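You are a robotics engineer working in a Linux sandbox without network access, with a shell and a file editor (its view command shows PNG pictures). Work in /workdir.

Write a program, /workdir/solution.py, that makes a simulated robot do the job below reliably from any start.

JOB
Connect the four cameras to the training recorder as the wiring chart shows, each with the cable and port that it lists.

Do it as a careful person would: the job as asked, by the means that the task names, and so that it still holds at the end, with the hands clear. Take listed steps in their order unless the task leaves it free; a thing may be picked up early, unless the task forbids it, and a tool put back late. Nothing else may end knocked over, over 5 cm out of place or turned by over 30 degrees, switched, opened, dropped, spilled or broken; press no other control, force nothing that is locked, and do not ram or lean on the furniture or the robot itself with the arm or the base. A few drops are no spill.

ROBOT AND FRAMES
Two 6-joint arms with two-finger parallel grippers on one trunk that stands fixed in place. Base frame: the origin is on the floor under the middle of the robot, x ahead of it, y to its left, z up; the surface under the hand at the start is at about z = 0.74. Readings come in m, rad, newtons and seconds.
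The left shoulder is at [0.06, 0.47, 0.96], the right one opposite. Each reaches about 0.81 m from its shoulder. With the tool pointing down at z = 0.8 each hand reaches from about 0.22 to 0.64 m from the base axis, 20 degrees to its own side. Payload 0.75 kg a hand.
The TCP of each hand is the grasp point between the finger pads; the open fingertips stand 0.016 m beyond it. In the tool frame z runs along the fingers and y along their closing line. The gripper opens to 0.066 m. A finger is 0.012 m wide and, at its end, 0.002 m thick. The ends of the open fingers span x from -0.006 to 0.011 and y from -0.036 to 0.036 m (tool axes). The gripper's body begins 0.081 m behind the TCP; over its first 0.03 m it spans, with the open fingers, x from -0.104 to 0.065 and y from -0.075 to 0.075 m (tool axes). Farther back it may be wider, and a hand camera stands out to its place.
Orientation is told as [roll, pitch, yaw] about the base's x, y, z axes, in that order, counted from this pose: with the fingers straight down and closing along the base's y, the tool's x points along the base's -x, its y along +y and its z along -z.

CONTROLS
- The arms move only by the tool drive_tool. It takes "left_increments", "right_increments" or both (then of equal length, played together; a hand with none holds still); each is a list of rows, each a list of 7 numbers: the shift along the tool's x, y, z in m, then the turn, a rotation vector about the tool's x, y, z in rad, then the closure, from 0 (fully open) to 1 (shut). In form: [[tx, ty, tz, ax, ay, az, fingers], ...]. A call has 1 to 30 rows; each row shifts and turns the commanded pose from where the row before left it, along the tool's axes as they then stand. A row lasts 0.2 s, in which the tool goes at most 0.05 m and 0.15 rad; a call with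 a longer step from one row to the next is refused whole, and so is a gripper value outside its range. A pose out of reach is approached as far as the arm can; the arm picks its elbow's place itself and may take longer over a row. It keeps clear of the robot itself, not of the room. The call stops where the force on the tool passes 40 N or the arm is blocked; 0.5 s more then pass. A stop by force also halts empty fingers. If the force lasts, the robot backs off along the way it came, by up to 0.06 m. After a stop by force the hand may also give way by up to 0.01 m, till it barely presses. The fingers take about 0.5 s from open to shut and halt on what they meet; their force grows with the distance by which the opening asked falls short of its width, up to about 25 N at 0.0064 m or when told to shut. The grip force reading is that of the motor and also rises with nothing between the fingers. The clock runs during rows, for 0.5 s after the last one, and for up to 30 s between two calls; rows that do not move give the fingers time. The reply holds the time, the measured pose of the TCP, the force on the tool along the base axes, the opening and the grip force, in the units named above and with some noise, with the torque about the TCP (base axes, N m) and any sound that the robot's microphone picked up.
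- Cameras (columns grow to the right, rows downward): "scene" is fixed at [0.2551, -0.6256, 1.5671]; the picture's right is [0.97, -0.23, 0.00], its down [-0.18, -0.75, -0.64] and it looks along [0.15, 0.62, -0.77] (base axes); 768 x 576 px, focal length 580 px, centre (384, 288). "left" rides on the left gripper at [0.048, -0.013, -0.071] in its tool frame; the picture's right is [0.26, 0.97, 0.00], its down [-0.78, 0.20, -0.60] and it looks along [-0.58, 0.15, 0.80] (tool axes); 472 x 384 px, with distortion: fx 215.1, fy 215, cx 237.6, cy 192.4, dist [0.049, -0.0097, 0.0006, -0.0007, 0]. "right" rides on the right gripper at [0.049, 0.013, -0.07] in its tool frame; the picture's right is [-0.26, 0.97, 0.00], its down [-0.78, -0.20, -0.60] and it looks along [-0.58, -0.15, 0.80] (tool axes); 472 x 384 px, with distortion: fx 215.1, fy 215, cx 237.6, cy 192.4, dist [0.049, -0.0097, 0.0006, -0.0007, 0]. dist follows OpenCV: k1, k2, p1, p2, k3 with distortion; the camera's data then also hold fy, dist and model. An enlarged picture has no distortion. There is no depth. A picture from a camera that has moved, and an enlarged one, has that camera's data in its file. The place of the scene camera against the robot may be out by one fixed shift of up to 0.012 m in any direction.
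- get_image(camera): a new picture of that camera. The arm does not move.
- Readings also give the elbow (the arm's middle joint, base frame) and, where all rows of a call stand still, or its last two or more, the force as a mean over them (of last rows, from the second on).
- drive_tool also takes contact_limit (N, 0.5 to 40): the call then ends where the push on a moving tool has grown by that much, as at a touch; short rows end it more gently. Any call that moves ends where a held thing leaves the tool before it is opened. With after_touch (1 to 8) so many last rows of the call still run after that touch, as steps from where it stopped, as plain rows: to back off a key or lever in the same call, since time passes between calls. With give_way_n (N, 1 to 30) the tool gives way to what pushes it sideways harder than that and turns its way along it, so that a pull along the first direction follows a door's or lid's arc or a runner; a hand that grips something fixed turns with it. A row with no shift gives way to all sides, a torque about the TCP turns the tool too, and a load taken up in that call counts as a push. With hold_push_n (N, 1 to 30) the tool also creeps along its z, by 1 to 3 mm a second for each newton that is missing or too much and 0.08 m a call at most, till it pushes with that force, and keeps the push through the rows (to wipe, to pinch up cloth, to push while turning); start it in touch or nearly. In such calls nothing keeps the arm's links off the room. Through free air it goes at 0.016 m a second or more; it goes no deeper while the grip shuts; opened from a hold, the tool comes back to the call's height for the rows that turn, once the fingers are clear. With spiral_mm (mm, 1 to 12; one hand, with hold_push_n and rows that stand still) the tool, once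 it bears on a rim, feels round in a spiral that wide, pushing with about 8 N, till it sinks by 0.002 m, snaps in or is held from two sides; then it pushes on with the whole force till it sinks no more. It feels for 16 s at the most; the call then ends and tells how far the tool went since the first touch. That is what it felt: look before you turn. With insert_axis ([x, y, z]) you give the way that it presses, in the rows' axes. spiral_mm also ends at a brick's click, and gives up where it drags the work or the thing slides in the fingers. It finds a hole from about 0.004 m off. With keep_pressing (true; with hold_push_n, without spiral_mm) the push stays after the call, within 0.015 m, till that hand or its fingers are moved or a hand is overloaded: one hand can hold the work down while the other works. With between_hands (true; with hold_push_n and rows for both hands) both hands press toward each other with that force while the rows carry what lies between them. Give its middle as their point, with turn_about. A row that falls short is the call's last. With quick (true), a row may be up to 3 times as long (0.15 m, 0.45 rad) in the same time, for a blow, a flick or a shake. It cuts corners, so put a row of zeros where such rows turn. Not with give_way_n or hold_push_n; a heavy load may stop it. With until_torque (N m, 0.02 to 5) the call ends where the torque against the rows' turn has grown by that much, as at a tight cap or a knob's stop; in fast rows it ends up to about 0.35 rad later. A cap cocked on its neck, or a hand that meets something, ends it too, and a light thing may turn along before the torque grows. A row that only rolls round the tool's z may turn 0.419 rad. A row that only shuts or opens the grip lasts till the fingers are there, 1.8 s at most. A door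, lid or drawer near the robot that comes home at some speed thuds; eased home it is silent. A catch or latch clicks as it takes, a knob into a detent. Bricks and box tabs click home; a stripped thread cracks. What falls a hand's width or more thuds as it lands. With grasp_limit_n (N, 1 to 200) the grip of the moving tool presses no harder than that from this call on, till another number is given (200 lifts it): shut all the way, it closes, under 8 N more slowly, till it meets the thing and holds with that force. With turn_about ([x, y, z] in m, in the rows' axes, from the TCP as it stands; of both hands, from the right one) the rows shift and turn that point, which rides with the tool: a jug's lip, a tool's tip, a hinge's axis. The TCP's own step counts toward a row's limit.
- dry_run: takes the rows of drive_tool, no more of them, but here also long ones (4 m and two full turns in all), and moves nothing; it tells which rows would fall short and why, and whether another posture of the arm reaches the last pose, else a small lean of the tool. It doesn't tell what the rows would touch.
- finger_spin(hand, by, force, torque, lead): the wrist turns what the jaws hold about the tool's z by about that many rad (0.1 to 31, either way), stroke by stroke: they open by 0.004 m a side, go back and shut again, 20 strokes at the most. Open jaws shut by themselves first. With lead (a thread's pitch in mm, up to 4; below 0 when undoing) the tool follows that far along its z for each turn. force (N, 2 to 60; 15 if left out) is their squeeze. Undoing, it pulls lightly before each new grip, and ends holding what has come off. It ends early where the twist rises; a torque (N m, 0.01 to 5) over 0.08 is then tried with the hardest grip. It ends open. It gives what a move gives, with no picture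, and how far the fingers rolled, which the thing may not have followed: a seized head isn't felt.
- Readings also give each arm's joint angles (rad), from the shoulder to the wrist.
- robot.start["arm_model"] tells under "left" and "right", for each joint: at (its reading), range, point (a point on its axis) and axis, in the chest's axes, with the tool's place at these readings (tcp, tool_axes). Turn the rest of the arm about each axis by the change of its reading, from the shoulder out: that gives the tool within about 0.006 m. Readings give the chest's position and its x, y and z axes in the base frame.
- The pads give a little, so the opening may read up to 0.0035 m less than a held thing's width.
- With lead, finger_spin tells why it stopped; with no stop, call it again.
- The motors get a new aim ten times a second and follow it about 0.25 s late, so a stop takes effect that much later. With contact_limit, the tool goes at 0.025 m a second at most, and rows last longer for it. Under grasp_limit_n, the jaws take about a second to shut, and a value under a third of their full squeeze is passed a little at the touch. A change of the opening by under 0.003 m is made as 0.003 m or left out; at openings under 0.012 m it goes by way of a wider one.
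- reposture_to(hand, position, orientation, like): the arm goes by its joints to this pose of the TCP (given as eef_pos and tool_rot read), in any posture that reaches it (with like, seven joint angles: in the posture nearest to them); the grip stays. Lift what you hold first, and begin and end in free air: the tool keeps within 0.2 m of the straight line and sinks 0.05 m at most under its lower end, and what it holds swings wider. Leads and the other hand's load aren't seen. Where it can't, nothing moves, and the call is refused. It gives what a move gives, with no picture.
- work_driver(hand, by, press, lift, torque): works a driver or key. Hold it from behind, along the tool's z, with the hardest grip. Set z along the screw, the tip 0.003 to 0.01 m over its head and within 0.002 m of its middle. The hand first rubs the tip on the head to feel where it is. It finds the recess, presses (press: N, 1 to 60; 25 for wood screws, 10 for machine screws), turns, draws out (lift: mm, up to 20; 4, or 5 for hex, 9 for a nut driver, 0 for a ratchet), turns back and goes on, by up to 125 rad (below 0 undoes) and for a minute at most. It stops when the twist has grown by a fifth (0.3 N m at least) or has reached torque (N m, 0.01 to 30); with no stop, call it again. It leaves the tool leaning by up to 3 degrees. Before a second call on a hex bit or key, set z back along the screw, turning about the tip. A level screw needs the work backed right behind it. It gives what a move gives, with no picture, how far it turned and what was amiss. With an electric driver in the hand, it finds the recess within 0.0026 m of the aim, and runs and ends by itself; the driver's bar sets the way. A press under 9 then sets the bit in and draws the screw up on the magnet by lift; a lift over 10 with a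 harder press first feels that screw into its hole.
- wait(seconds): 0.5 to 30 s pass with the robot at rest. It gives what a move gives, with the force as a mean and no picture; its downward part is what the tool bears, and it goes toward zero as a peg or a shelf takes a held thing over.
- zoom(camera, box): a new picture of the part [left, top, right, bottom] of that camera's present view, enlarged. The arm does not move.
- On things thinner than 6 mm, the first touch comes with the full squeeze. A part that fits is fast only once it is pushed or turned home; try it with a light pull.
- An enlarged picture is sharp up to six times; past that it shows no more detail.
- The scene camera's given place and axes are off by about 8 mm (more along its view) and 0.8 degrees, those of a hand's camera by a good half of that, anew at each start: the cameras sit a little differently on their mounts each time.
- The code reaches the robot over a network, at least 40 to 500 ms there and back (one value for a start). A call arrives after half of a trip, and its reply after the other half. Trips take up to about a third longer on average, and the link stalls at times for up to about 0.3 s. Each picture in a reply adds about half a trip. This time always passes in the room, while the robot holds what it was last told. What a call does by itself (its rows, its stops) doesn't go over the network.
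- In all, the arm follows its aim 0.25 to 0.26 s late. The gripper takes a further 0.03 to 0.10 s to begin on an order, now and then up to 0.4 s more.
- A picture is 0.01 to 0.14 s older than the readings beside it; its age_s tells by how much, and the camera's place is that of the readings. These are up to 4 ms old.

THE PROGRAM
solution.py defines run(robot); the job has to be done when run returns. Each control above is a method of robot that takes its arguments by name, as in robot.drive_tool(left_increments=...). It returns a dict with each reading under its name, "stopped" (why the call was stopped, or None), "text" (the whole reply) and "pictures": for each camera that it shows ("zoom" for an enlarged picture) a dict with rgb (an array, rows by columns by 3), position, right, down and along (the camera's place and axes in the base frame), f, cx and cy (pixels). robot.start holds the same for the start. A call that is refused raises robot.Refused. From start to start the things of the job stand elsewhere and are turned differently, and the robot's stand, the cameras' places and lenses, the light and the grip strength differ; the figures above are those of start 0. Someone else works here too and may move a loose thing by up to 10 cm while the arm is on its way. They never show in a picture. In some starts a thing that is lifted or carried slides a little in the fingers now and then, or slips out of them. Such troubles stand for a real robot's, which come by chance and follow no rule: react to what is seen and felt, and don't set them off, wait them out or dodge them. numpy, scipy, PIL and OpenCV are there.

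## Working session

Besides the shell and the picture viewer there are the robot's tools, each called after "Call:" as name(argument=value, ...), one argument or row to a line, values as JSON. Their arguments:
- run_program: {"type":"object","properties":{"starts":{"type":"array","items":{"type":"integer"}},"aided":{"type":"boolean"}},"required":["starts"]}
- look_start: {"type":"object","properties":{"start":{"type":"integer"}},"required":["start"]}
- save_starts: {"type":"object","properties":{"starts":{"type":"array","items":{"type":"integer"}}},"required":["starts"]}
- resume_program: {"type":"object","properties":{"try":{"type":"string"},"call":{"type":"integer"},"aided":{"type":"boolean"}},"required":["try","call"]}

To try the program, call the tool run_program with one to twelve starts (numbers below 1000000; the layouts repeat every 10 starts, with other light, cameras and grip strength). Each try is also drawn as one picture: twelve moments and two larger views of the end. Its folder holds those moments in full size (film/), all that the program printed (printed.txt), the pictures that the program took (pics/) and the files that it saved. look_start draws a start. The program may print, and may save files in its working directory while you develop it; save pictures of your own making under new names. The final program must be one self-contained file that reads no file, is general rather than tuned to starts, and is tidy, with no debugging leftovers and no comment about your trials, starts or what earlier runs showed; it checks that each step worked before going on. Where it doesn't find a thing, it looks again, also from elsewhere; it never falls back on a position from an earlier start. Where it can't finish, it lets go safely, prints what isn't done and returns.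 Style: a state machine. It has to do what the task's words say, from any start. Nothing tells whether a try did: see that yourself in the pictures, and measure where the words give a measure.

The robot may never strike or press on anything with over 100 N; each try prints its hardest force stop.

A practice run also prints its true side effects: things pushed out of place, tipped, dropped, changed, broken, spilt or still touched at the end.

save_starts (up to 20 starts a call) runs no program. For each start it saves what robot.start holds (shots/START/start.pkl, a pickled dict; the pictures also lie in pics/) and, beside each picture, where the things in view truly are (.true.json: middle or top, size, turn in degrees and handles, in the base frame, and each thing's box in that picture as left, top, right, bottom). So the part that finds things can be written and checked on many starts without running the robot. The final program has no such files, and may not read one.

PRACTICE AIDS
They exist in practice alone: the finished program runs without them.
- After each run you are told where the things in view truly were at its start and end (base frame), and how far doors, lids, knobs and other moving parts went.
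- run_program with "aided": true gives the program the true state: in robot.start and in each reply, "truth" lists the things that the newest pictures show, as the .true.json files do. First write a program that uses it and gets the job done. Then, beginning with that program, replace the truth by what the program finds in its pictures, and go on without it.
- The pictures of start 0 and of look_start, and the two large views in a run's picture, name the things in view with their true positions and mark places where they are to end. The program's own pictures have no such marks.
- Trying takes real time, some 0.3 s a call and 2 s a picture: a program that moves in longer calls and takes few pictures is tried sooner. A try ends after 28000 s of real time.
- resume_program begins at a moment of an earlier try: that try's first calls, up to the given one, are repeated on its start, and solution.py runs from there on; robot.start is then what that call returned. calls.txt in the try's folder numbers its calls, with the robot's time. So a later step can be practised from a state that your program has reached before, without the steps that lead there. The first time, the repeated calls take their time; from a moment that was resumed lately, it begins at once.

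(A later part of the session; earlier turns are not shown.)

View /workdir/pics/m0.png

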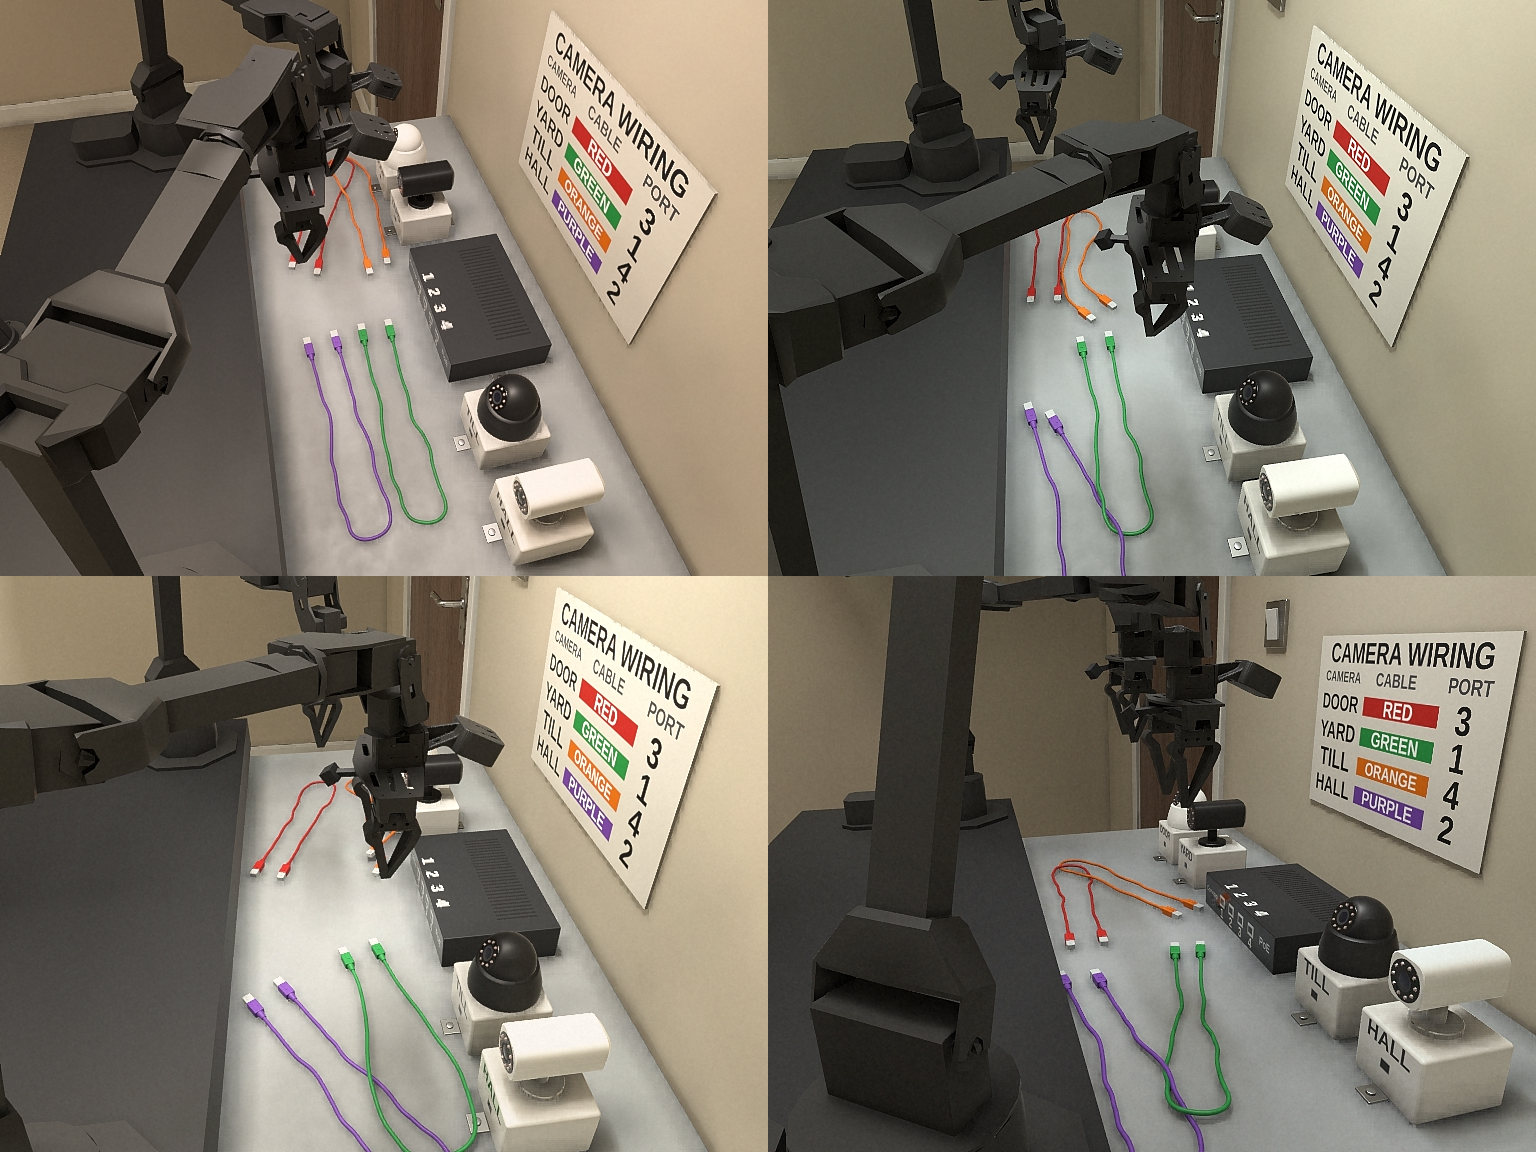

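View /workdir/pics/m1.png

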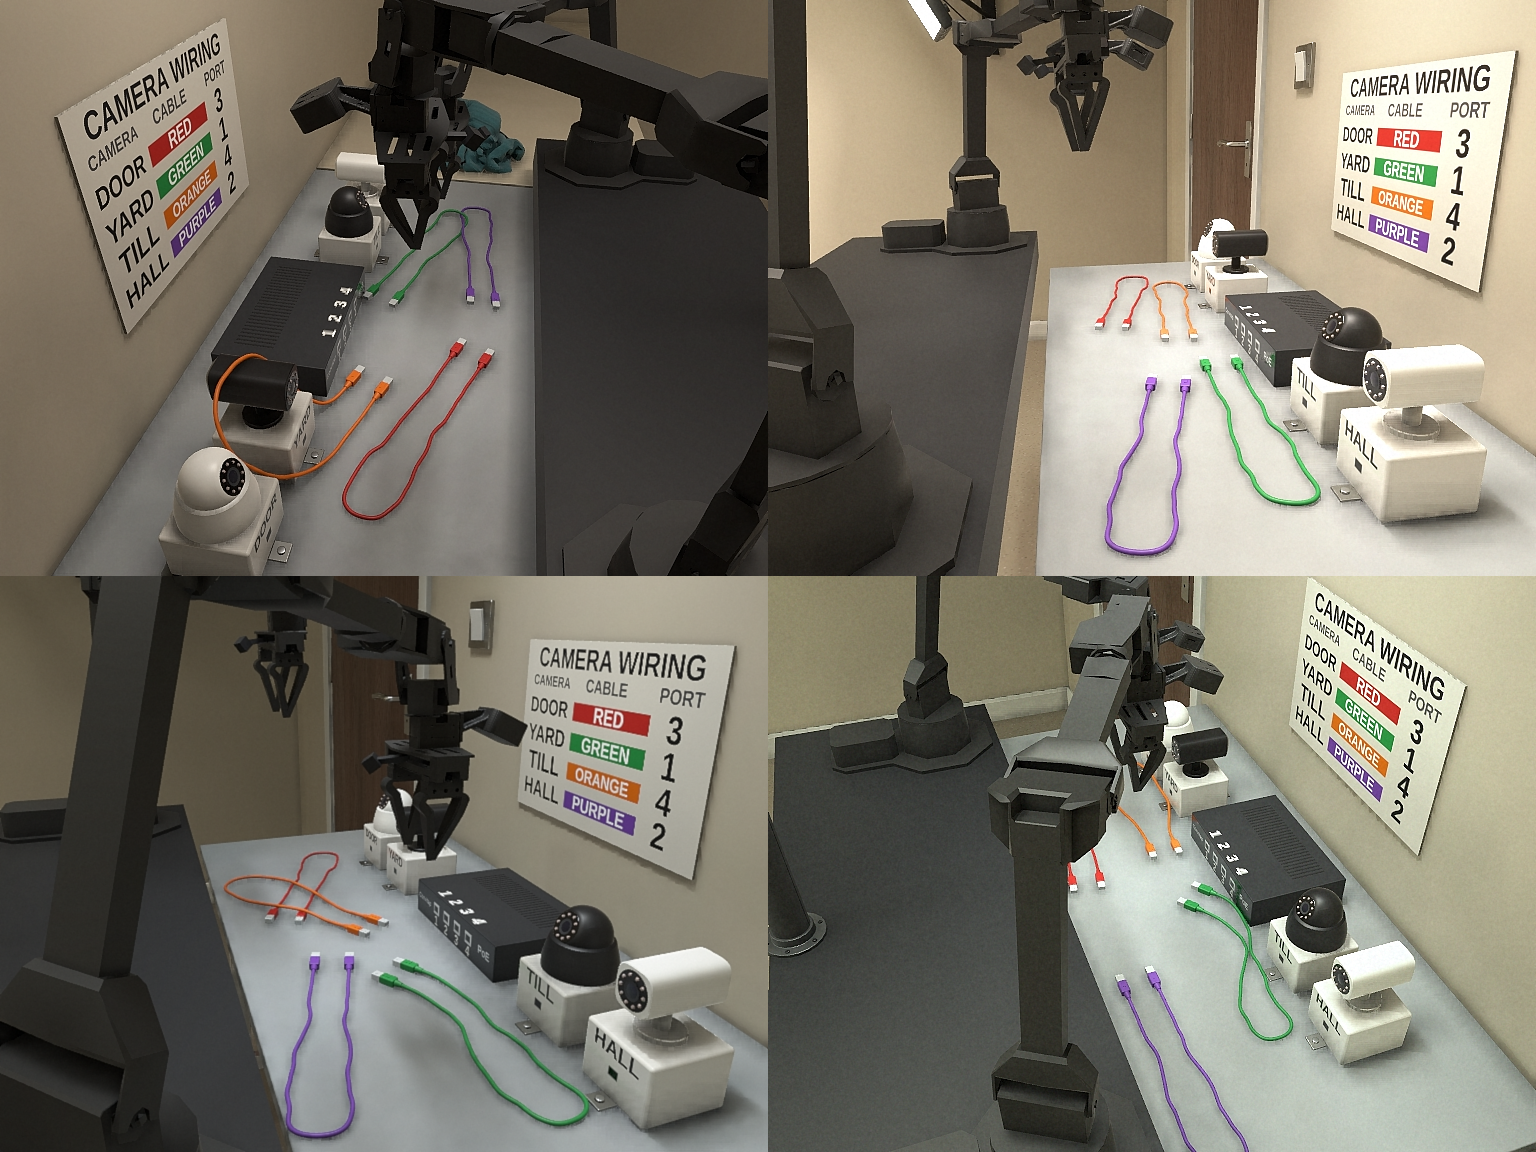

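View /workdir/pics/m2.png

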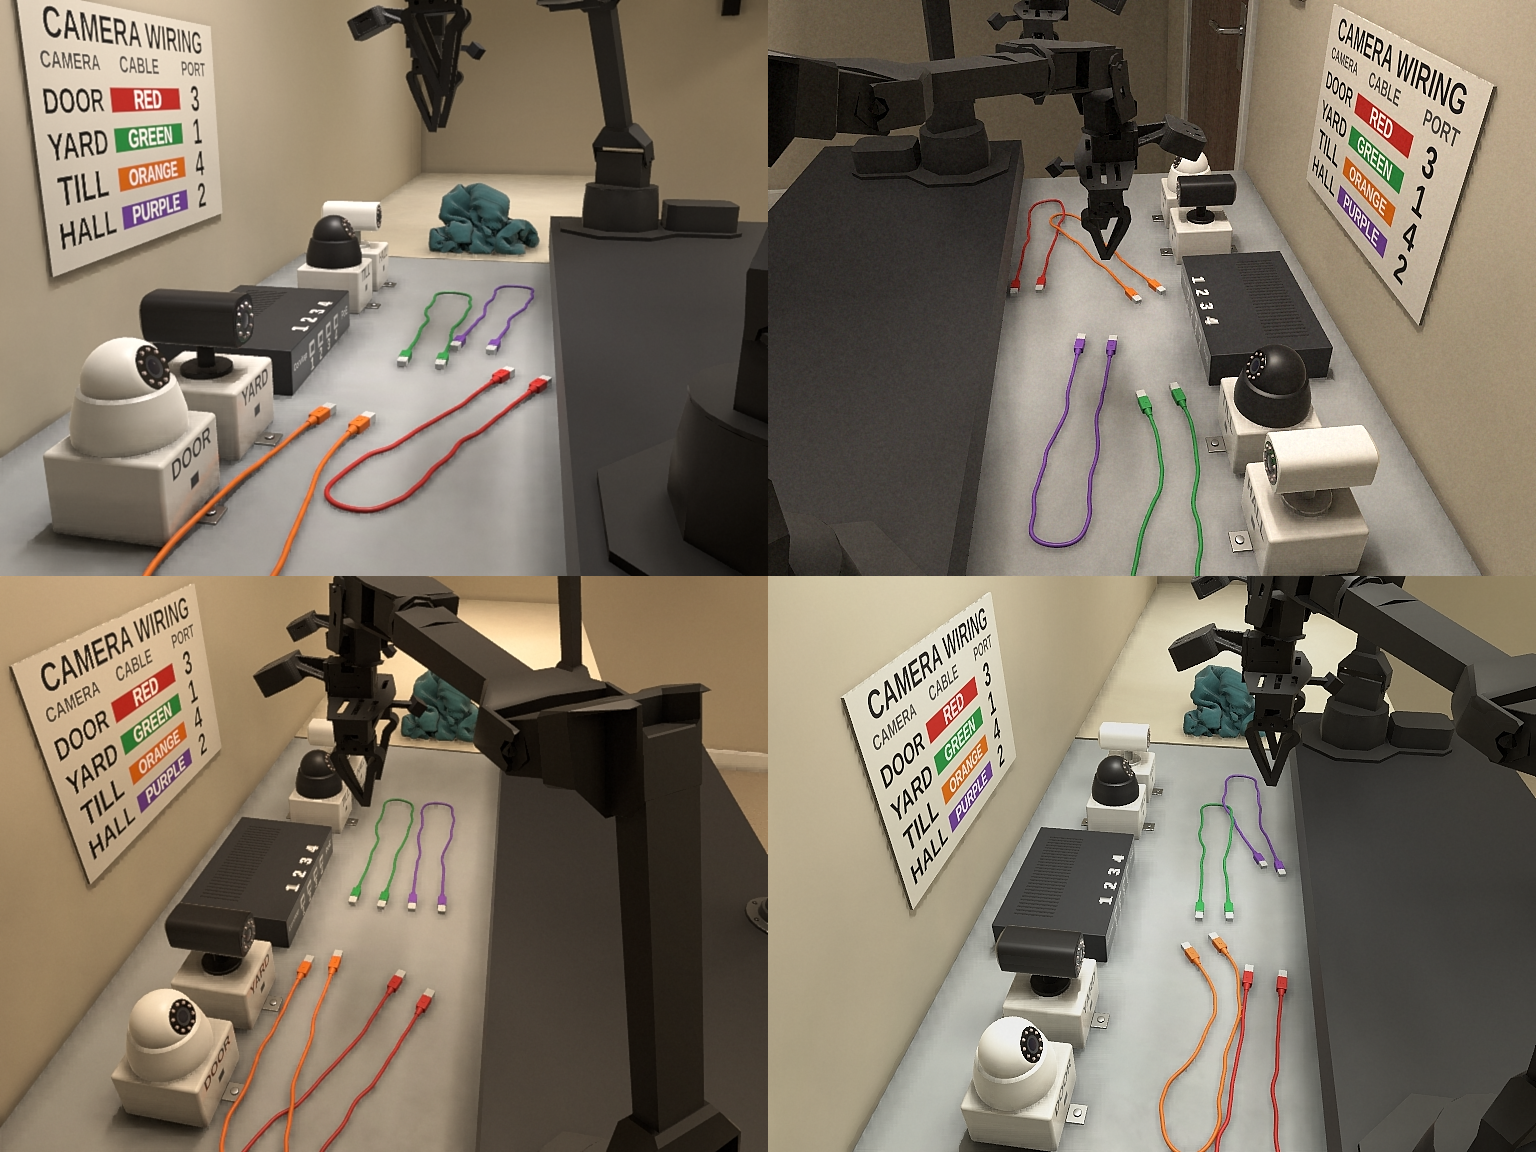

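```bash
cd /workdir; python3 -c "
import pickle,json,numpy as np
for i in range(20):
    s=pickle.load(open(f'shots/{i}/start.pkl','rb'))
    c=s['pictures']['scene']
    print(i,'L',s['left_eef_pos'],'R',s['right_eef_pos'],'cam',c['position'],c['along'],c['f'],c['rgb'].shape, s['chest position'], s['pictures']['left']['f'], s['pictures']['left']['rgb'].shape)
    seen=set()
    for cam in ['scene','left','right']:
        for t in json.load(open(f'shots/{i}/pics/000_{cam}.true.json'))['things']:
            if 'cable' in t['name']: continue
            k=(t['name'],tuple(t['centre']),t.get('yaw'),t.get('tilt'),tuple(t.get('size',[])))
            seen.add(k)
    for k in sorted(seen): print('    ',k)
"; python3 -c "
import numpy,scipy,cv2,PIL;print(numpy.__version__,scipy.__version__,cv2.__version__,PIL.__version__)"; python3 -c "import torch"; python3 -c "import matplotlib"; python3 -c "import sklearn"; which gcc g++ cc; free -g; fc-list | head
```

```text
0 L [0.3337, 0.1199, 1.0068] R [0.263, -0.1229, 1.0916] cam [ 0.2551 -0.6256  1.5671] [ 0.1464  0.6184 -0.7721] 580.0 (576, 768, 3) [-0.0, 0.0001, 0.9601] 215.1 (384, 472, 3)
     ('green plug', (0.349, -0.048, 0.745), -2.0, 90, (0.014, 0.011, 0.047))
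     ('green plug', (0.397, -0.049, 0.745), -2.0, 90, (0.014, 0.011, 0.047))
     ('orange plug', (0.391, 0.109, 0.745), 179.0, 90, (0.014, 0.011, 0.047))
     ('orange plug', (0.431, 0.128, 0.745), 174.0, 90, (0.014, 0.011, 0.047))
     ('purple plug', (0.254, -0.055, 0.745), 4.0, 90, (0.014, 0.011, 0.047))
     ('purple plug', (0.302, -0.051, 0.745), 4.0, 90, (0.014, 0.011, 0.047))
     ('red plug', (0.255, 0.158, 0.745), 163.0, 90, (0.014, 0.011, 0.047))
     ('red plug', (0.3, 0.13, 0.745), 163.0, 90, (0.014, 0.011, 0.047))
1 L [0.2642, 0.1206, 1.0682] R [0.3728, -0.1892, 1.0082] cam [ 0.2951 -0.6808  1.4549] [ 0.1171  0.7349 -0.668 ] 592.8 (576, 768, 3) [0.0, -0.0, 0.9599] 215.1 (384, 472, 3)
     ('green plug', (0.292, 0.003, 0.745), 5.0, 90, (0.014, 0.011, 0.047))
     ('green plug', (0.34, 0.008, 0.745), 2.0, 90, (0.014, 0.011, 0.047))
     ('orange plug', (0.305, 0.084, 0.745), -146.0, 90, (0.014, 0.011, 0.047))
     ('orange plug', (0.345, 0.11, 0.745), -146.0, 90, (0.014, 0.011, 0.047))
     ('purple plug', (0.208, -0.122, 0.745), 12.0, 90, (0.014, 0.011, 0.047))
     ('purple plug', (0.242, -0.141, 0.745), 23.0, 90, (0.014, 0.011, 0.047))
     ('red plug', (0.213, 0.15, 0.745), 175.0, 90, (0.014, 0.011, 0.047))
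     ('red plug', (0.26, 0.146, 0.745), 175.0, 90, (0.014, 0.011, 0.047))
2 L [0.3296, 0.129, 1.0078] R [0.3731, -0.1885, 1.0085] cam [ 0.2967 -0.7311  1.3805] [ 0.1227  0.7984 -0.5895] 613.5 (576, 768, 3) [-0.0, -0.0001, 0.96] 215.1 (384, 472, 3)
     ('green plug', (0.335, -0.089, 0.745), 15.0, 90, (0.014, 0.011, 0.047))
     ('green plug', (0.381, -0.077, 0.745), 15.0, 90, (0.014, 0.011, 0.047))
     ('orange plug', (0.409, 0.171, 0.753), 142.0, 93, (0.014, 0.011, 0.047))
     ('orange plug', (0.411, 0.126, 0.746), 153.0, 91, (0.014, 0.011, 0.047))
     ('purple plug', (0.206, -0.161, 0.745), 32.0, 90, (0.014, 0.011, 0.047))
     ('purple plug', (0.246, -0.135, 0.745), 32.0, 90, (0.014, 0.011, 0.047))
     ('red plug', (0.202, 0.155, 0.745), 160.0, 90, (0.014, 0.011, 0.047))
     ('red plug', (0.247, 0.139, 0.745), 160.0, 90, (0.014, 0.011, 0.047))
3 L [0.3335, 0.1199, 1.0429] R [0.3331, -0.1201, 1.0031] cam [ 0.1116 -0.7933  1.1639] [ 0.2535  0.9072 -0.3357] 625.6 (576, 768, 3) [0.0001, -0.0, 0.9598] 215.1 (384, 472, 3)
     ('green plug', (0.359, -0.03, 0.745), -15.0, 90, (0.014, 0.011, 0.047))
     ('green plug', (0.395, -0.035, 0.745), -19.0, 90, (0.014, 0.011, 0.047))
     ('orange plug', (0.394, 0.105, 0.745), -156.0, 90, (0.014, 0.011, 0.047))
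     ('orange plug', (0.437, 0.125, 0.745), -153.0, 90, (0.014, 0.011, 0.047))
     ('purple plug', (0.196, -0.071, 0.745), 8.0, 90, (0.014, 0.011, 0.047))
     ('purple plug', (0.241, -0.078, 0.745), 7.0, 90, (0.014, 0.011, 0.047))
     ('red plug', (0.221, 0.047, 0.745), 176.0, 90, (0.014, 0.011, 0.047))
     ('red plug', (0.269, 0.046, 0.745), 177.0, 90, (0.014, 0.011, 0.047))
4 L [0.3429, 0.2394, 1.0784] R [0.3456, -0.0757, 0.9719] cam [0.2692 0.7934 1.3898] [ 0.157  -0.7883 -0.5949] 613.7 (576, 768, 3) [0.0, -0.0, 0.9599] 215.1 (384, 472, 3)
     ('green plug', (0.406, -0.057, 0.745), -16.0, 90, (0.014, 0.011, 0.047))
     ('green plug', (0.454, -0.069, 0.745), -18.0, 90, (0.014, 0.011, 0.047))
     ('orange plug', (0.391, 0.163, 0.746), 162.0, 90, (0.014, 0.011, 0.047))
     ('orange plug', (0.436, 0.148, 0.746), 161.0, 91, (0.014, 0.011, 0.047))
     ('purple plug', (0.239, -0.085, 0.745), 7.0, 90, (0.014, 0.011, 0.047))
     ('purple plug', (0.283, -0.091, 0.745), 5.0, 90, (0.014, 0.011, 0.047))
     ('red plug', (0.247, 0.072, 0.745), 160.0, 90, (0.014, 0.011, 0.047))
     ('red plug', (0.292, 0.055, 0.745), 160.0, 90, (0.014, 0.011, 0.047))
5 L [0.2682, 0.1103, 1.0791] R [0.2621, -0.123, 1.0834] cam [ 0.2441 -0.8252  1.1098] [ 0.1497  0.9485 -0.2793] 596.4 (576, 768, 3) [-0.0, -0.0001, 0.9599] 215.1 (384, 472, 3)
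     ('green plug', (0.439, -0.039, 0.745), -3.0, 90, (0.014, 0.011, 0.047))
     ('green plug', (0.487, -0.041, 0.745), -3.0, 90, (0.014, 0.011, 0.047))
     ('orange plug', (0.401, 0.094, 0.745), 173.0, 90, (0.014, 0.011, 0.047))
     ('orange plug', (0.448, 0.088, 0.745), 173.0, 90, (0.014, 0.011, 0.047))
     ('purple plug', (0.35, -0.088, 0.745), -16.0, 90, (0.014, 0.011, 0.047))
     ('purple plug', (0.397, -0.101, 0.745), -16.0, 90, (0.014, 0.011, 0.047))
     ('red plug', (0.297, 0.169, 0.745), 166.0, 90, (0.014, 0.011, 0.047))
     ('red plug', (0.344, 0.157, 0.745), 166.0, 90, (0.014, 0.011, 0.047))
6 L [0.3095, 0.1728, 1.0829] R [0.3852, -0.1604, 0.9722] cam [ 0.117  -0.7749  1.1786] [ 0.3108  0.8858 -0.3447] 650.0 (576, 768, 3) [0.0001, 0.0001, 0.9601] 215.1 (384, 472, 3)
     ('green plug', (0.385, -0.072, 0.745), 33.0, 90, (0.014, 0.011, 0.047))
     ('green plug', (0.425, -0.046, 0.745), 33.0, 90, (0.014, 0.011, 0.047))
     ('orange plug', (0.392, 0.085, 0.745), -147.0, 90, (0.014, 0.011, 0.047))
     ('orange plug', (0.432, 0.111, 0.745), -147.0, 90, (0.014, 0.011, 0.047))
     ('purple plug', (0.306, 0.006, 0.745), -18.0, 90, (0.014, 0.011, 0.047))
     ('purple plug', (0.351, -0.009, 0.745), -18.0, 90, (0.014, 0.011, 0.047))
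     ('red plug', (0.28, 0.184, 0.745), 154.0, 90, (0.014, 0.011, 0.047))
     ('red plug', (0.323, 0.163, 0.745), 154.0, 90, (0.014, 0.011, 0.047))
7 L [0.3726, 0.1903, 1.0007] R [0.2691, -0.1085, 1.0856] cam [ 0.0128 -0.9251  1.6401] [ 0.2661  0.7307 -0.6287] 783.5 (576, 768, 3) [-0.0003, -0.0, 0.9602] 215.1 (384, 472, 3)
     ('green plug', (0.393, -0.043, 0.745), 38.0, 90, (0.014, 0.011, 0.047))
     ('green plug', (0.431, -0.013, 0.745), 38.0, 90, (0.014, 0.011, 0.047))
     ('orange plug', (0.38, 0.119, 0.745), 175.0, 90, (0.014, 0.011, 0.047))
     ('orange plug', (0.428, 0.115, 0.745), 175.0, 90, (0.014, 0.011, 0.047))
     ('purple plug', (0.232, -0.177, 0.745), 1.0, 90, (0.014, 0.011, 0.047))
     ('purple plug', (0.28, -0.176, 0.745), 1.0, 90, (0.014, 0.011, 0.047))
     ('red plug', (0.222, 0.079, 0.745), 172.0, 90, (0.014, 0.011, 0.047))
     ('red plug', (0.27, 0.072, 0.745), 172.0, 90, (0.014, 0.011, 0.047))
8 L [0.308, 0.1745, 1.0862] R [0.3404, -0.098, 1.0439] cam [0.2076 0.855  1.0691] [ 0.2021 -0.9488 -0.2429] 715.4 (576, 768, 3) [0.0, 0.0, 0.96] 215.1 (384, 472, 3)
     ('green plug', (0.314, 0.004, 0.745), -1.0, 90, (0.014, 0.011, 0.047))
     ('green plug', (0.362, 0.003, 0.745), -1.0, 90, (0.014, 0.011, 0.047))
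     ('orange plug', (0.373, 0.203, 0.745), 164.0, 90, (0.014, 0.011, 0.047))
     ('orange plug', (0.419, 0.189, 0.745), 164.0, 90, (0.014, 0.011, 0.047))
     ('purple plug', (0.253, -0.061, 0.745), -9.0, 90, (0.014, 0.011, 0.047))
     ('purple plug', (0.3, -0.068, 0.745), -9.0, 90, (0.014, 0.011, 0.047))
     ('red plug', (0.194, 0.064, 0.745), 155.0, 90, (0.014, 0.011, 0.047))
     ('red plug', (0.237, 0.043, 0.745), 155.0, 90, (0.014, 0.011, 0.047))
9 L [0.2626, 0.1226, 1.088] R [0.3402, -0.0974, 0.9724] cam [ 0.3193 -0.7517  1.3458] [ 0.0923  0.8254 -0.557 ] 619.7 (576, 768, 3) [0.0, 0.0, 0.96] 215.1 (384, 472, 3)
     ('green plug', (0.375, -0.149, 0.745), 12.0, 90, (0.014, 0.011, 0.047))
     ('green plug', (0.422, -0.139, 0.745), 12.0, 90, (0.014, 0.011, 0.047))
     ('orange plug', (0.38, 0.107, 0.745), -156.0, 90, (0.014, 0.011, 0.047))
     ('orange plug', (0.422, 0.128, 0.745), -152.0, 90, (0.014, 0.011, 0.047))
     ('purple plug', (0.291, -0.017, 0.745), -10.0, 90, (0.014, 0.011, 0.047))
     ('purple plug', (0.338, -0.026, 0.745), -10.0, 90, (0.014, 0.011, 0.047))
     ('red plug', (0.184, 0.15, 0.745), 177.0, 90, (0.014, 0.011, 0.047))
     ('red plug', (0.227, 0.155, 0.745), 173.0, 90, (0.014, 0.011, 0.047))
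10 L [0.3387, 0.1057, 1.0482] R [0.431, -0.267, 0.9988] cam [0.2138 0.6984 1.3693] [ 0.1424 -0.7993 -0.5838] 590.7 (576, 768, 3) [-0.0001, 0.0001, 0.96] 215.1 (384, 472, 3)
     ('green plug', (0.349, -0.048, 0.745), -2.0, 90, (0.014, 0.011, 0.047))
     ('green plug', (0.397, -0.049, 0.745), -2.0, 90, (0.014, 0.011, 0.047))
     ('orange plug', (0.391, 0.109, 0.745), 179.0, 90, (0.014, 0.011, 0.047))
     ('orange plug', (0.431, 0.128, 0.745), 174.0, 90, (0.014, 0.011, 0.047))
     ('purple plug', (0.254, -0.055, 0.745), 4.0, 90, (0.014, 0.011, 0.047))
     ('purple plug', (0.302, -0.051, 0.745), 4.0, 90, (0.014, 0.011, 0.047))
     ('red plug', (0.255, 0.158, 0.745), 163.0, 90, (0.014, 0.011, 0.047))
     ('red plug', (0.3, 0.13, 0.745), 163.0, 90, (0.014, 0.011, 0.047))
11 L [0.2615, 0.1266, 1.0875] R [0.2608, -0.1273, 1.1001] cam [0.3122 0.7399 1.3999] [ 0.1026 -0.7822 -0.6146] 601.7 (576, 768, 3) [0.0, -0.0, 0.9601] 215.1 (384, 472, 3)
     ('green plug', (0.292, 0.003, 0.745), 5.0, 90, (0.014, 0.011, 0.047))
     ('green plug', (0.34, 0.008, 0.745), 2.0, 90, (0.014, 0.011, 0.047))
     ('orange plug', (0.305, 0.084, 0.745), -146.0, 90, (0.014, 0.011, 0.047))
     ('orange plug', (0.345, 0.11, 0.745), -146.0, 90, (0.014, 0.011, 0.047))
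     ('purple plug', (0.208, -0.122, 0.745), 12.0, 90, (0.014, 0.011, 0.047))
     ('purple plug', (0.242, -0.141, 0.745), 23.0, 90, (0.014, 0.011, 0.047))
     ('red plug', (0.213, 0.15, 0.745), 175.0, 90, (0.014, 0.011, 0.047))
     ('red plug', (0.26, 0.146, 0.745), 175.0, 90, (0.014, 0.011, 0.047))
12 L [0.3272, 0.1356, 1.0415] R [0.3864, -0.1586, 0.9722] cam [ 0.0772 -0.7436  1.2706] [ 0.3036  0.8365 -0.4561] 649.1 (576, 768, 3) [0.0001, 0.0001, 0.96] 215.1 (384, 472, 3)
     ('green plug', (0.335, -0.089, 0.745), 15.0, 90, (0.014, 0.011, 0.047))
     ('green plug', (0.381, -0.077, 0.745), 15.0, 90, (0.014, 0.011, 0.047))
     ('orange plug', (0.409, 0.171, 0.753), 142.0, 93, (0.014, 0.011, 0.047))
     ('orange plug', (0.411, 0.127, 0.746), 153.0, 91, (0.014, 0.011, 0.047))
     ('purple plug', (0.206, -0.161, 0.745), 32.0, 90, (0.014, 0.011, 0.047))
     ('purple plug', (0.246, -0.135, 0.745), 32.0, 90, (0.014, 0.011, 0.047))
     ('red plug', (0.247, 0.139, 0.745), 160.0, 90, (0.014, 0.011, 0.047))
13 L [0.2676, 0.1121, 1.0843] R [0.3264, -0.1381, 1.0535] cam [0.2393 0.7507 1.3721] [ 0.1934 -0.7979 -0.5709] 625.2 (576, 768, 3) [0.0, 0.0001, 0.96] 215.1 (384, 472, 3)
     ('green plug', (0.359, -0.03, 0.745), -15.0, 90, (0.014, 0.011, 0.047))
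     ('green plug', (0.395, -0.035, 0.745), -19.0, 90, (0.014, 0.011, 0.047))
     ('orange plug', (0.394, 0.105, 0.745), -156.0, 90, (0.014, 0.011, 0.047))
     ('orange plug', (0.437, 0.125, 0.745), -153.0, 90, (0.014, 0.011, 0.047))
     ('purple plug', (0.196, -0.071, 0.745), 8.0, 90, (0.014, 0.011, 0.047))
     ('purple plug', (0.241, -0.078, 0.745), 7.0, 90, (0.014, 0.011, 0.047))
     ('red plug', (0.221, 0.047, 0.745), 176.0, 90, (0.014, 0.011, 0.047))
     ('red plug', (0.269, 0.046, 0.745), 177.0, 90, (0.014, 0.011, 0.047))
14 L [0.3661, 0.2014, 1.044] R [0.3428, -0.0882, 0.9952] cam [0.1116 0.8837 1.0729] [ 0.3392 -0.9156 -0.2158] 791.3 (576, 768, 3) [0.0, 0.0001, 0.9599] 215.1 (384, 472, 3)
     ('green plug', (0.406, -0.057, 0.745), -16.0, 90, (0.014, 0.011, 0.047))
     ('green plug', (0.454, -0.069, 0.745), -18.0, 90, (0.014, 0.011, 0.047))
     ('orange plug', (0.391, 0.163, 0.746), 162.0, 90, (0.014, 0.011, 0.047))
     ('orange plug', (0.436, 0.148, 0.746), 161.0, 91, (0.014, 0.011, 0.047))
     ('purple plug', (0.239, -0.085, 0.745), 7.0, 90, (0.014, 0.011, 0.047))
     ('purple plug', (0.283, -0.091, 0.745), 5.0, 90, (0.014, 0.011, 0.047))
     ('red plug', (0.247, 0.072, 0.745), 160.0, 90, (0.014, 0.011, 0.047))
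     ('red plug', (0.292, 0.055, 0.745), 160.0, 90, (0.014, 0.011, 0.047))
15 L [0.3313, 0.1255, 1.0061] R [0.2645, -0.1168, 1.0869] cam [ 0.1879 -0.7629  1.269 ] [ 0.2619  0.8533 -0.4508] 677.6 (576, 768, 3) [-0.0, 0.0001, 0.9599] 215.1 (384, 472, 3)
     ('green plug', (0.439, -0.039, 0.745), -3.0, 90, (0.014, 0.011, 0.047))
     ('green plug', (0.487, -0.041, 0.745), -3.0, 90, (0.014, 0.011, 0.047))
     ('orange plug', (0.401, 0.094, 0.745), 173.0, 90, (0.014, 0.011, 0.047))
     ('orange plug', (0.448, 0.088, 0.745), 173.0, 90, (0.014, 0.011, 0.047))
     ('purple plug', (0.35, -0.088, 0.745), -16.0, 90, (0.014, 0.011, 0.047))
     ('purple plug', (0.397, -0.101, 0.745), -16.0, 90, (0.014, 0.011, 0.047))
     ('red plug', (0.297, 0.169, 0.745), 166.0, 90, (0.014, 0.011, 0.047))
     ('red plug', (0.344, 0.157, 0.745), 166.0, 90, (0.014, 0.011, 0.047))
16 L [0.2634, 0.1222, 1.076] R [0.3288, -0.131, 1.0082] cam [ 0.2033 -0.7746  1.2503] [ 0.2487  0.8667 -0.4325] 682.6 (576, 768, 3) [0.0001, -0.0, 0.9599] 215.1 (384, 472, 3)
     ('green plug', (0.385, -0.072, 0.745), 33.0, 90, (0.014, 0.011, 0.047))
     ('green plug', (0.425, -0.046, 0.745), 33.0, 90, (0.014, 0.011, 0.047))
     ('orange plug', (0.392, 0.085, 0.745), -147.0, 90, (0.014, 0.011, 0.047))
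     ('orange plug', (0.432, 0.111, 0.745), -147.0, 90, (0.014, 0.011, 0.047))
     ('purple plug', (0.306, 0.006, 0.745), -18.0, 90, (0.014, 0.011, 0.047))
     ('purple plug', (0.351, -0.009, 0.745), -18.0, 90, (0.014, 0.011, 0.047))
     ('red plug', (0.28, 0.184, 0.745), 154.0, 90, (0.014, 0.011, 0.047))
     ('red plug', (0.323, 0.163, 0.745), 154.0, 90, (0.014, 0.011, 0.047))
17 L [0.2731, 0.0979, 1.0836] R [0.3319, -0.1239, 1.0351] cam [0.1544 0.9658 1.6631] [ 0.1657 -0.7561 -0.6332] 791.3 (576, 768, 3) [-0.0001, 0.0001, 0.9601] 215.1 (384, 472, 3)
     ('green plug', (0.393, -0.043, 0.745), 38.0, 90, (0.014, 0.011, 0.047))
     ('green plug', (0.431, -0.013, 0.745), 38.0, 90, (0.014, 0.011, 0.047))
     ('orange plug', (0.38, 0.119, 0.745), 175.0, 90, (0.014, 0.011, 0.047))
     ('orange plug', (0.428, 0.115, 0.745), 175.0, 90, (0.014, 0.011, 0.047))
     ('purple plug', (0.232, -0.177, 0.745), 1.0, 90, (0.014, 0.011, 0.047))
     ('purple plug', (0.28, -0.176, 0.745), 1.0, 90, (0.014, 0.011, 0.047))
     ('red plug', (0.222, 0.079, 0.745), 172.0, 90, (0.014, 0.011, 0.047))
     ('red plug', (0.27, 0.072, 0.745), 172.0, 90, (0.014, 0.011, 0.047))
18 L [0.3236, 0.1431, 1.0036] R [0.3396, -0.1002, 0.9725] cam [ 0.0778 -0.7968  1.1074] [ 0.2934  0.9182 -0.2661] 643.7 (576, 768, 3) [-0.0001, -0.0001, 0.9598] 215.1 (384, 472, 3)
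     ('green plug', (0.314, 0.004, 0.745), -1.0, 90, (0.014, 0.011, 0.047))
     ('green plug', (0.362, 0.003, 0.745), -1.0, 90, (0.014, 0.011, 0.047))
     ('orange plug', (0.373, 0.203, 0.745), 164.0, 90, (0.014, 0.011, 0.047))
     ('orange plug', (0.419, 0.19, 0.745), 164.0, 90, (0.014, 0.011, 0.047))
     ('purple plug', (0.253, -0.061, 0.745), -9.0, 90, (0.014, 0.011, 0.047))
     ('purple plug', (0.3, -0.068, 0.745), -9.0, 90, (0.014, 0.011, 0.047))
     ('red plug', (0.237, 0.043, 0.745), 155.0, 90, (0.014, 0.011, 0.047))
19 L [0.3226, 0.1465, 1.0395] R [0.3282, -0.1325, 1.0198] cam [0.2533 0.8216 1.2238] [ 0.1592 -0.8901 -0.427 ] 649.2 (576, 768, 3) [-0.0001, 0.0, 0.9601] 215.1 (384, 472, 3)
     ('green plug', (0.375, -0.149, 0.745), 12.0, 90, (0.014, 0.011, 0.047))
     ('green plug', (0.422, -0.139, 0.745), 12.0, 90, (0.014, 0.011, 0.047))
     ('orange plug', (0.38, 0.107, 0.745), -156.0, 90, (0.014, 0.011, 0.047))
     ('orange plug', (0.422, 0.128, 0.745), -152.0, 90, (0.014, 0.011, 0.047))
     ('purple plug', (0.291, -0.017, 0.745), -10.0, 90, (0.014, 0.011, 0.047))
     ('purple plug', (0.338, -0.026, 0.745), -10.0, 90, (0.014, 0.011, 0.047))
     ('red plug', (0.184, 0.15, 0.745), 177.0, 90, (0.014, 0.011, 0.047))
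     ('red plug', (0.227, 0.155, 0.745), 173.0, 90, (0.014, 0.011, 0.047))
2.3.5 1.16.1 4.12.0 12.3.0
               total        used        free      shared  buff/cache   available
Mem:               3           0           3           0           0           3
Swap:              0           0           0Traceback (most recent call last):
  File "<string>", line 1, in <module>
    import torch
ModuleNotFoundError: No module named 'torch'
Traceback (most recent call last):
  File "<string>", line 1, in <module>
    import matplotlib
ModuleNotFoundError: No module named 'matplotlib'
Traceback (most recent call last):
  File "<string>", line 1, in <module>
    import sklearn
ModuleNotFoundError: No module named 'sklearn'
which: no gcc in (/usr/local/sbin:/usr/local/bin:/usr/sbin:/usr/bin:/sbin:/bin)
which: no g++ in (/usr/local/sbin:/usr/local/bin:/usr/sbin:/usr/bin:/sbin:/bin)
which: no cc in (/usr/local/sbin:/usr/local/bin:/usr/sbin:/usr/bin:/sbin:/bin)
bash: fc-list: command not found
```

```bash
mkdir -p /workdir/dev; cd /workdir; cat > dev/explib.py <<'EOF'
import numpy as np, pickle, time
from scipy.spatial.transform import Rotation as Rot
R0=np.diag([-1.,1.,-1.])
def rpy2R(r): return Rot.from_euler('xyz',r).as_matrix()@R0
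def R2rpy(R): return Rot.from_matrix(R@R0.T).as_euler('xyz')
def ypr(yaw=0,tilt=0,roll=0):
    return Rot.from_euler('ZYX',[yaw,-tilt,roll],degrees=True).as_matrix()@R0
LOG=[]
class X:
    def __init__(s,robot):
        s.r=robot; s.last=robot.start; s.grip={'left':0.,'right':0.}
        s.cmd={h:s.pose(h) for h in ('left','right')}
    def pose(s,h):
        return np.array(s.last[h+'_eef_pos']),rpy2R(s.last[h+'_tool_rot'])
    def call(s,name,tag='',**k):
        t=time.time()
        o=getattr(s.r,name)(**k)
        if 'left_eef_pos' in o or 'right_eef_pos' in o: s.last={**s.last,**o}
        LOG.append((name,tag,k,o))
        print(len(LOG)-1,name,tag,'real %.1f'%(time.time()-t),'t',o.get('time_s'),o.get('stopped'),list(o.get('pictures',{})))
        return o
    def rows(s,h,p,R,step=0.03,ast=0.12,frm=None,tail=0):
        p0,Ra=frm or s.cmd[h]
        rv=Rot.from_matrix(Ra.T@R).as_rotvec()
        n=max(1,int(np.ceil(max(np.linalg.norm(p-p0)/step,np.linalg.norm(rv)/ast))))
        rows=[];Rc=Ra
        for i in range(n):
            rows.append([*(Rc.T@(p-p0)/n),*(rv/n),s.grip[h]]);Rc=Rc@Rot.from_rotvec(rv/n).as_matrix()
        rows+=[[0,0,0,0,0,0,s.grip[h]]]*tail
        return [[float(x) for x in r] for r in rows]
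    def go(s,h,p,R,step=0.03,tail=0,frm=None,**k):
        p=np.array(p,float)
        o=s.call('drive_tool',**{h+'_increments':s.rows(h,p,R,step,tail=tail,frm=frm)},**k)
        s.cmd[h]=(p,R)
        q,Q=s.pose(h)
        print('   ',h,'err mm',np.round((q-p)*1e3,1),'deg',np.round(Rot.from_matrix(Q@R.T).as_rotvec(degrees=True),2),'F',o.get(h+'_ft_force'),'w',o.get(h+'_width'))
        return o
    def save(s): pickle.dump(LOG,open('log.pkl','wb'))
EOF
cat > dev/e1.py <<'EOF'
def run(robot):
    x=X(robot)
    try:
        o=x.go('right',[0.33,-0.35,1.05],ypr())
        print(o['text']); print(o.keys())
        for i in range(3): x.go('right',*x.cmd['right'])
        o=x.go('left',[0.33,0.0,0.95],ypr())
        o=x.go('left',[0.38,0.0,0.85],ypr(0,30))
        o=x.call('get_image',camera='left'); print(o['text']); print(o.keys())
        o=x.call('zoom',camera='left',box=[118,60,354,252]); print(o['text']); print({k:v for k,v in o['pictures']['zoom'].items() if k!='rgb'},o['pictures']['zoom']['rgb'].shape)
        o=x.go('left',[0.42,0.03,0.80],ypr(0,35))
        o=x.call('zoom',camera='left',box=[118,60,354,252])
        o=x.go('left',[0.40,0.2,0.82],ypr(0,35))
        o=x.call('zoom',camera='left',box=[118,60,354,252])
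        o=x.go('left',[0.40,0.33,0.82],ypr(0,35))
        o=x.call('zoom',camera='left',box=[118,60,354,252])
        o=x.go('left',[0.36,0.2,0.9],ypr(-90,0))
        o=x.go('left',[0.39,0.13,0.79],ypr(-90,30))
        o=x.call('zoom',camera='left',box=[118,60,354,252])
        o=x.call('dry_run',left_increments=x.rows('left',np.array([0.15,0.13,0.79]),ypr(-90,30))); print(o['text'])
        o=x.call('wait',seconds=0.5); print(o['text'])
        o=x.call('get_image',camera='scene')
        o=x.call('zoom',camera='scene',box=[300,200,556,392]); print({k:v for k,v in o['pictures']['zoom'].items() if k!='rgb'},o['pictures']['zoom']['rgb'].shape)
    finally:
        x.save()
EOF
cat dev/explib.py dev/e1.py > solution.py
```

```text
(no output)
```

Call:
run_program(
  starts=[0],
  aided=true,
)

```text
start 0: the program ran to its end; ended at 22 s after 21 calls; force stops 0; side effects: none; picture: runs/003_start0/film.png
truly, at the start (base frame, m): red network cable middle [0.344, 0.314, 0.743]; red plug middle [0.255, 0.158, 0.745], turned 163.0 degrees; red plug middle [0.3, 0.13, 0.745], turned 163.0 degrees; green network cable middle [0.372, -0.231, 0.743]; green plug middle [0.349, -0.048, 0.745], turned -2.0 degrees; green plug middle [0.397, -0.049, 0.745], turned -2.0 degrees; orange network cable middle [0.412, 0.3, 0.745]; orange plug middle [0.391, 0.109, 0.745], turned 179.0 degrees; orange plug middle [0.431, 0.128, 0.745], turned 174.0 degrees; purple network cable middle [0.288, -0.235, 0.743]; purple plug middle [0.254, -0.055, 0.745], turned 4.0 degrees; purple plug middle [0.302, -0.051, 0.745], turned 4.0 degrees
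truly, at the end (base frame, m): red network cable middle [0.344, 0.314, 0.743]; red plug middle [0.255, 0.158, 0.745], turned 163.0 degrees; green network cable middle [0.372, -0.231, 0.743]; green plug middle [0.349, -0.048, 0.745], turned -2.0 degrees; green plug middle [0.397, -0.049, 0.745], turned -2.0 degrees; orange network cable middle [0.412, 0.3, 0.745]; orange plug middle [0.391, 0.109, 0.745], turned 179.0 degrees; orange plug middle [0.431, 0.128, 0.745], turned 174.0 degrees; purple network cable middle [0.288, -0.235, 0.743]
ict_keys(['stopped', 'text', 'taken', 'truth', 'pictures'])
7 zoom  real 0.4 t None None ['zoom']
2.02 times; it has an f, cx and cy of its own
{'position': array([ 0.306 , -0.0147,  0.8932]), 'right': array([-0.2219,  0.9659, -0.1331]), 'down': array([0.3724, 0.2102, 0.904 ]), 'along': array([ 0.9012,  0.151 , -0.4063]), 'f': 433.6, 'cx': 238.8, 'cy': 262.8, 'age_s': 0.115} (383, 472, 3)
8 drive_tool  real 0.7 t 10.2 None []
    left err mm [ 0.6 -4.  10.7] deg [-0.52 -0.12  0.04] F [0.5, -3.0, 3.5] w 0.066
9 zoom  real 0.4 t None None ['zoom']
10 drive_tool  real 1.0 t 12.3 None []
    left err mm [-1.3 -1.8 -5.4] deg [0.66 0.68 0.06] F [6.2, -9.0, -5.8] w 0.066
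11 zoom  real 0.4 t None None ['zoom']
12 drive_tool  real 0.9 t 14.2 None []
    left err mm [-0.6 -4.3 -4. ] deg [-0.    0.68  0.11] F [7.4, -5.8, -5.7] w 0.066
13 zoom  real 0.4 t None None ['zoom']
14 drive_tool  real 1.8 t 17.9 None []
    left err mm [0.7 1.5 2.7] deg [-0.8  -0.17  0.28] F [-7.2, 8.1, -1.1] w 0.066
15 drive_tool  real 1.0 t 19.6 None []
    left err mm [ 0.8 -3.4  7.1] deg [-0.43 -0.54 -0.67] F [-0.8, -0.2, 3.2] w 0.066
16 zoom  real 0.5 t None None ['zoom']
17 dry_run  real 0.2 t None None []
left hand would fall short: row 6, 7, 8, 9 (row 6: the arm would meet the robot's body; short by 0.006 m and 0.0 rad; no clear posture reaches the last pose from here)
18 wait  real 0.5 t 21.1 None []
time_s: 21.1
left_eef_pos: [0.391, 0.1263, 0.7964]
left_tool_rot: [0.007, -0.536, -1.579]
left_ft_force: [-0.5, 1.1, 4.4]
left_mean force: [-0.69, -0.05, 4.17]
left_moment: [0.03, 0.25, -0.2]
left_width: 0.066
left_grip_force: 0.0
left_joint angles: [0.632, 0.538, 0.0, 1.854, 0.841, 0.581, -1.625]
left_elbow: [0.225, 0.3488, 1.1871]
right_eef_pos: [0.3314, -0.3492, 1.0471]
right_tool_rot: [0.002, 0.016, -0.002]
right_ft_force: [3.8, 2.9, -0.4]
right_mean force: [4.5, 2.5, 0.49]
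right_moment: [-0.06, 0.02, 0.01]
right_width: 0.066
right_grip_force: 0.1
right_joint angles: [0.414, -0.194, 0.0, 1.829, 0.009, 1.522, 0.414]
right_elbow: [0.0599, -0.4701, 1.266]
chest position: [-0.0, 0.0001, 0.9601]
chest axes: [[1.0, 0.0, 0.0], [0.0, 1.0, 0.0], [0.0, 0.0, 1.0]]
19 get_image  real 0.6 t None None ['scene']
20 zoom  real 0.6 t None None ['zoom']
{'position': array([ 0.2551, -0.6256,  1.5671]), 'right': array([ 0.9731, -0.2304,  0.    ]), 'down': array([-0.1779, -0.7513, -0.6355]), 'along': array([ 0.1464,  0.6184, -0.7721]), 'f': 1739.9, 'cx': 252.0, 'cy': 264.0, 'age_s': 0.121} (576, 768, 3)
```

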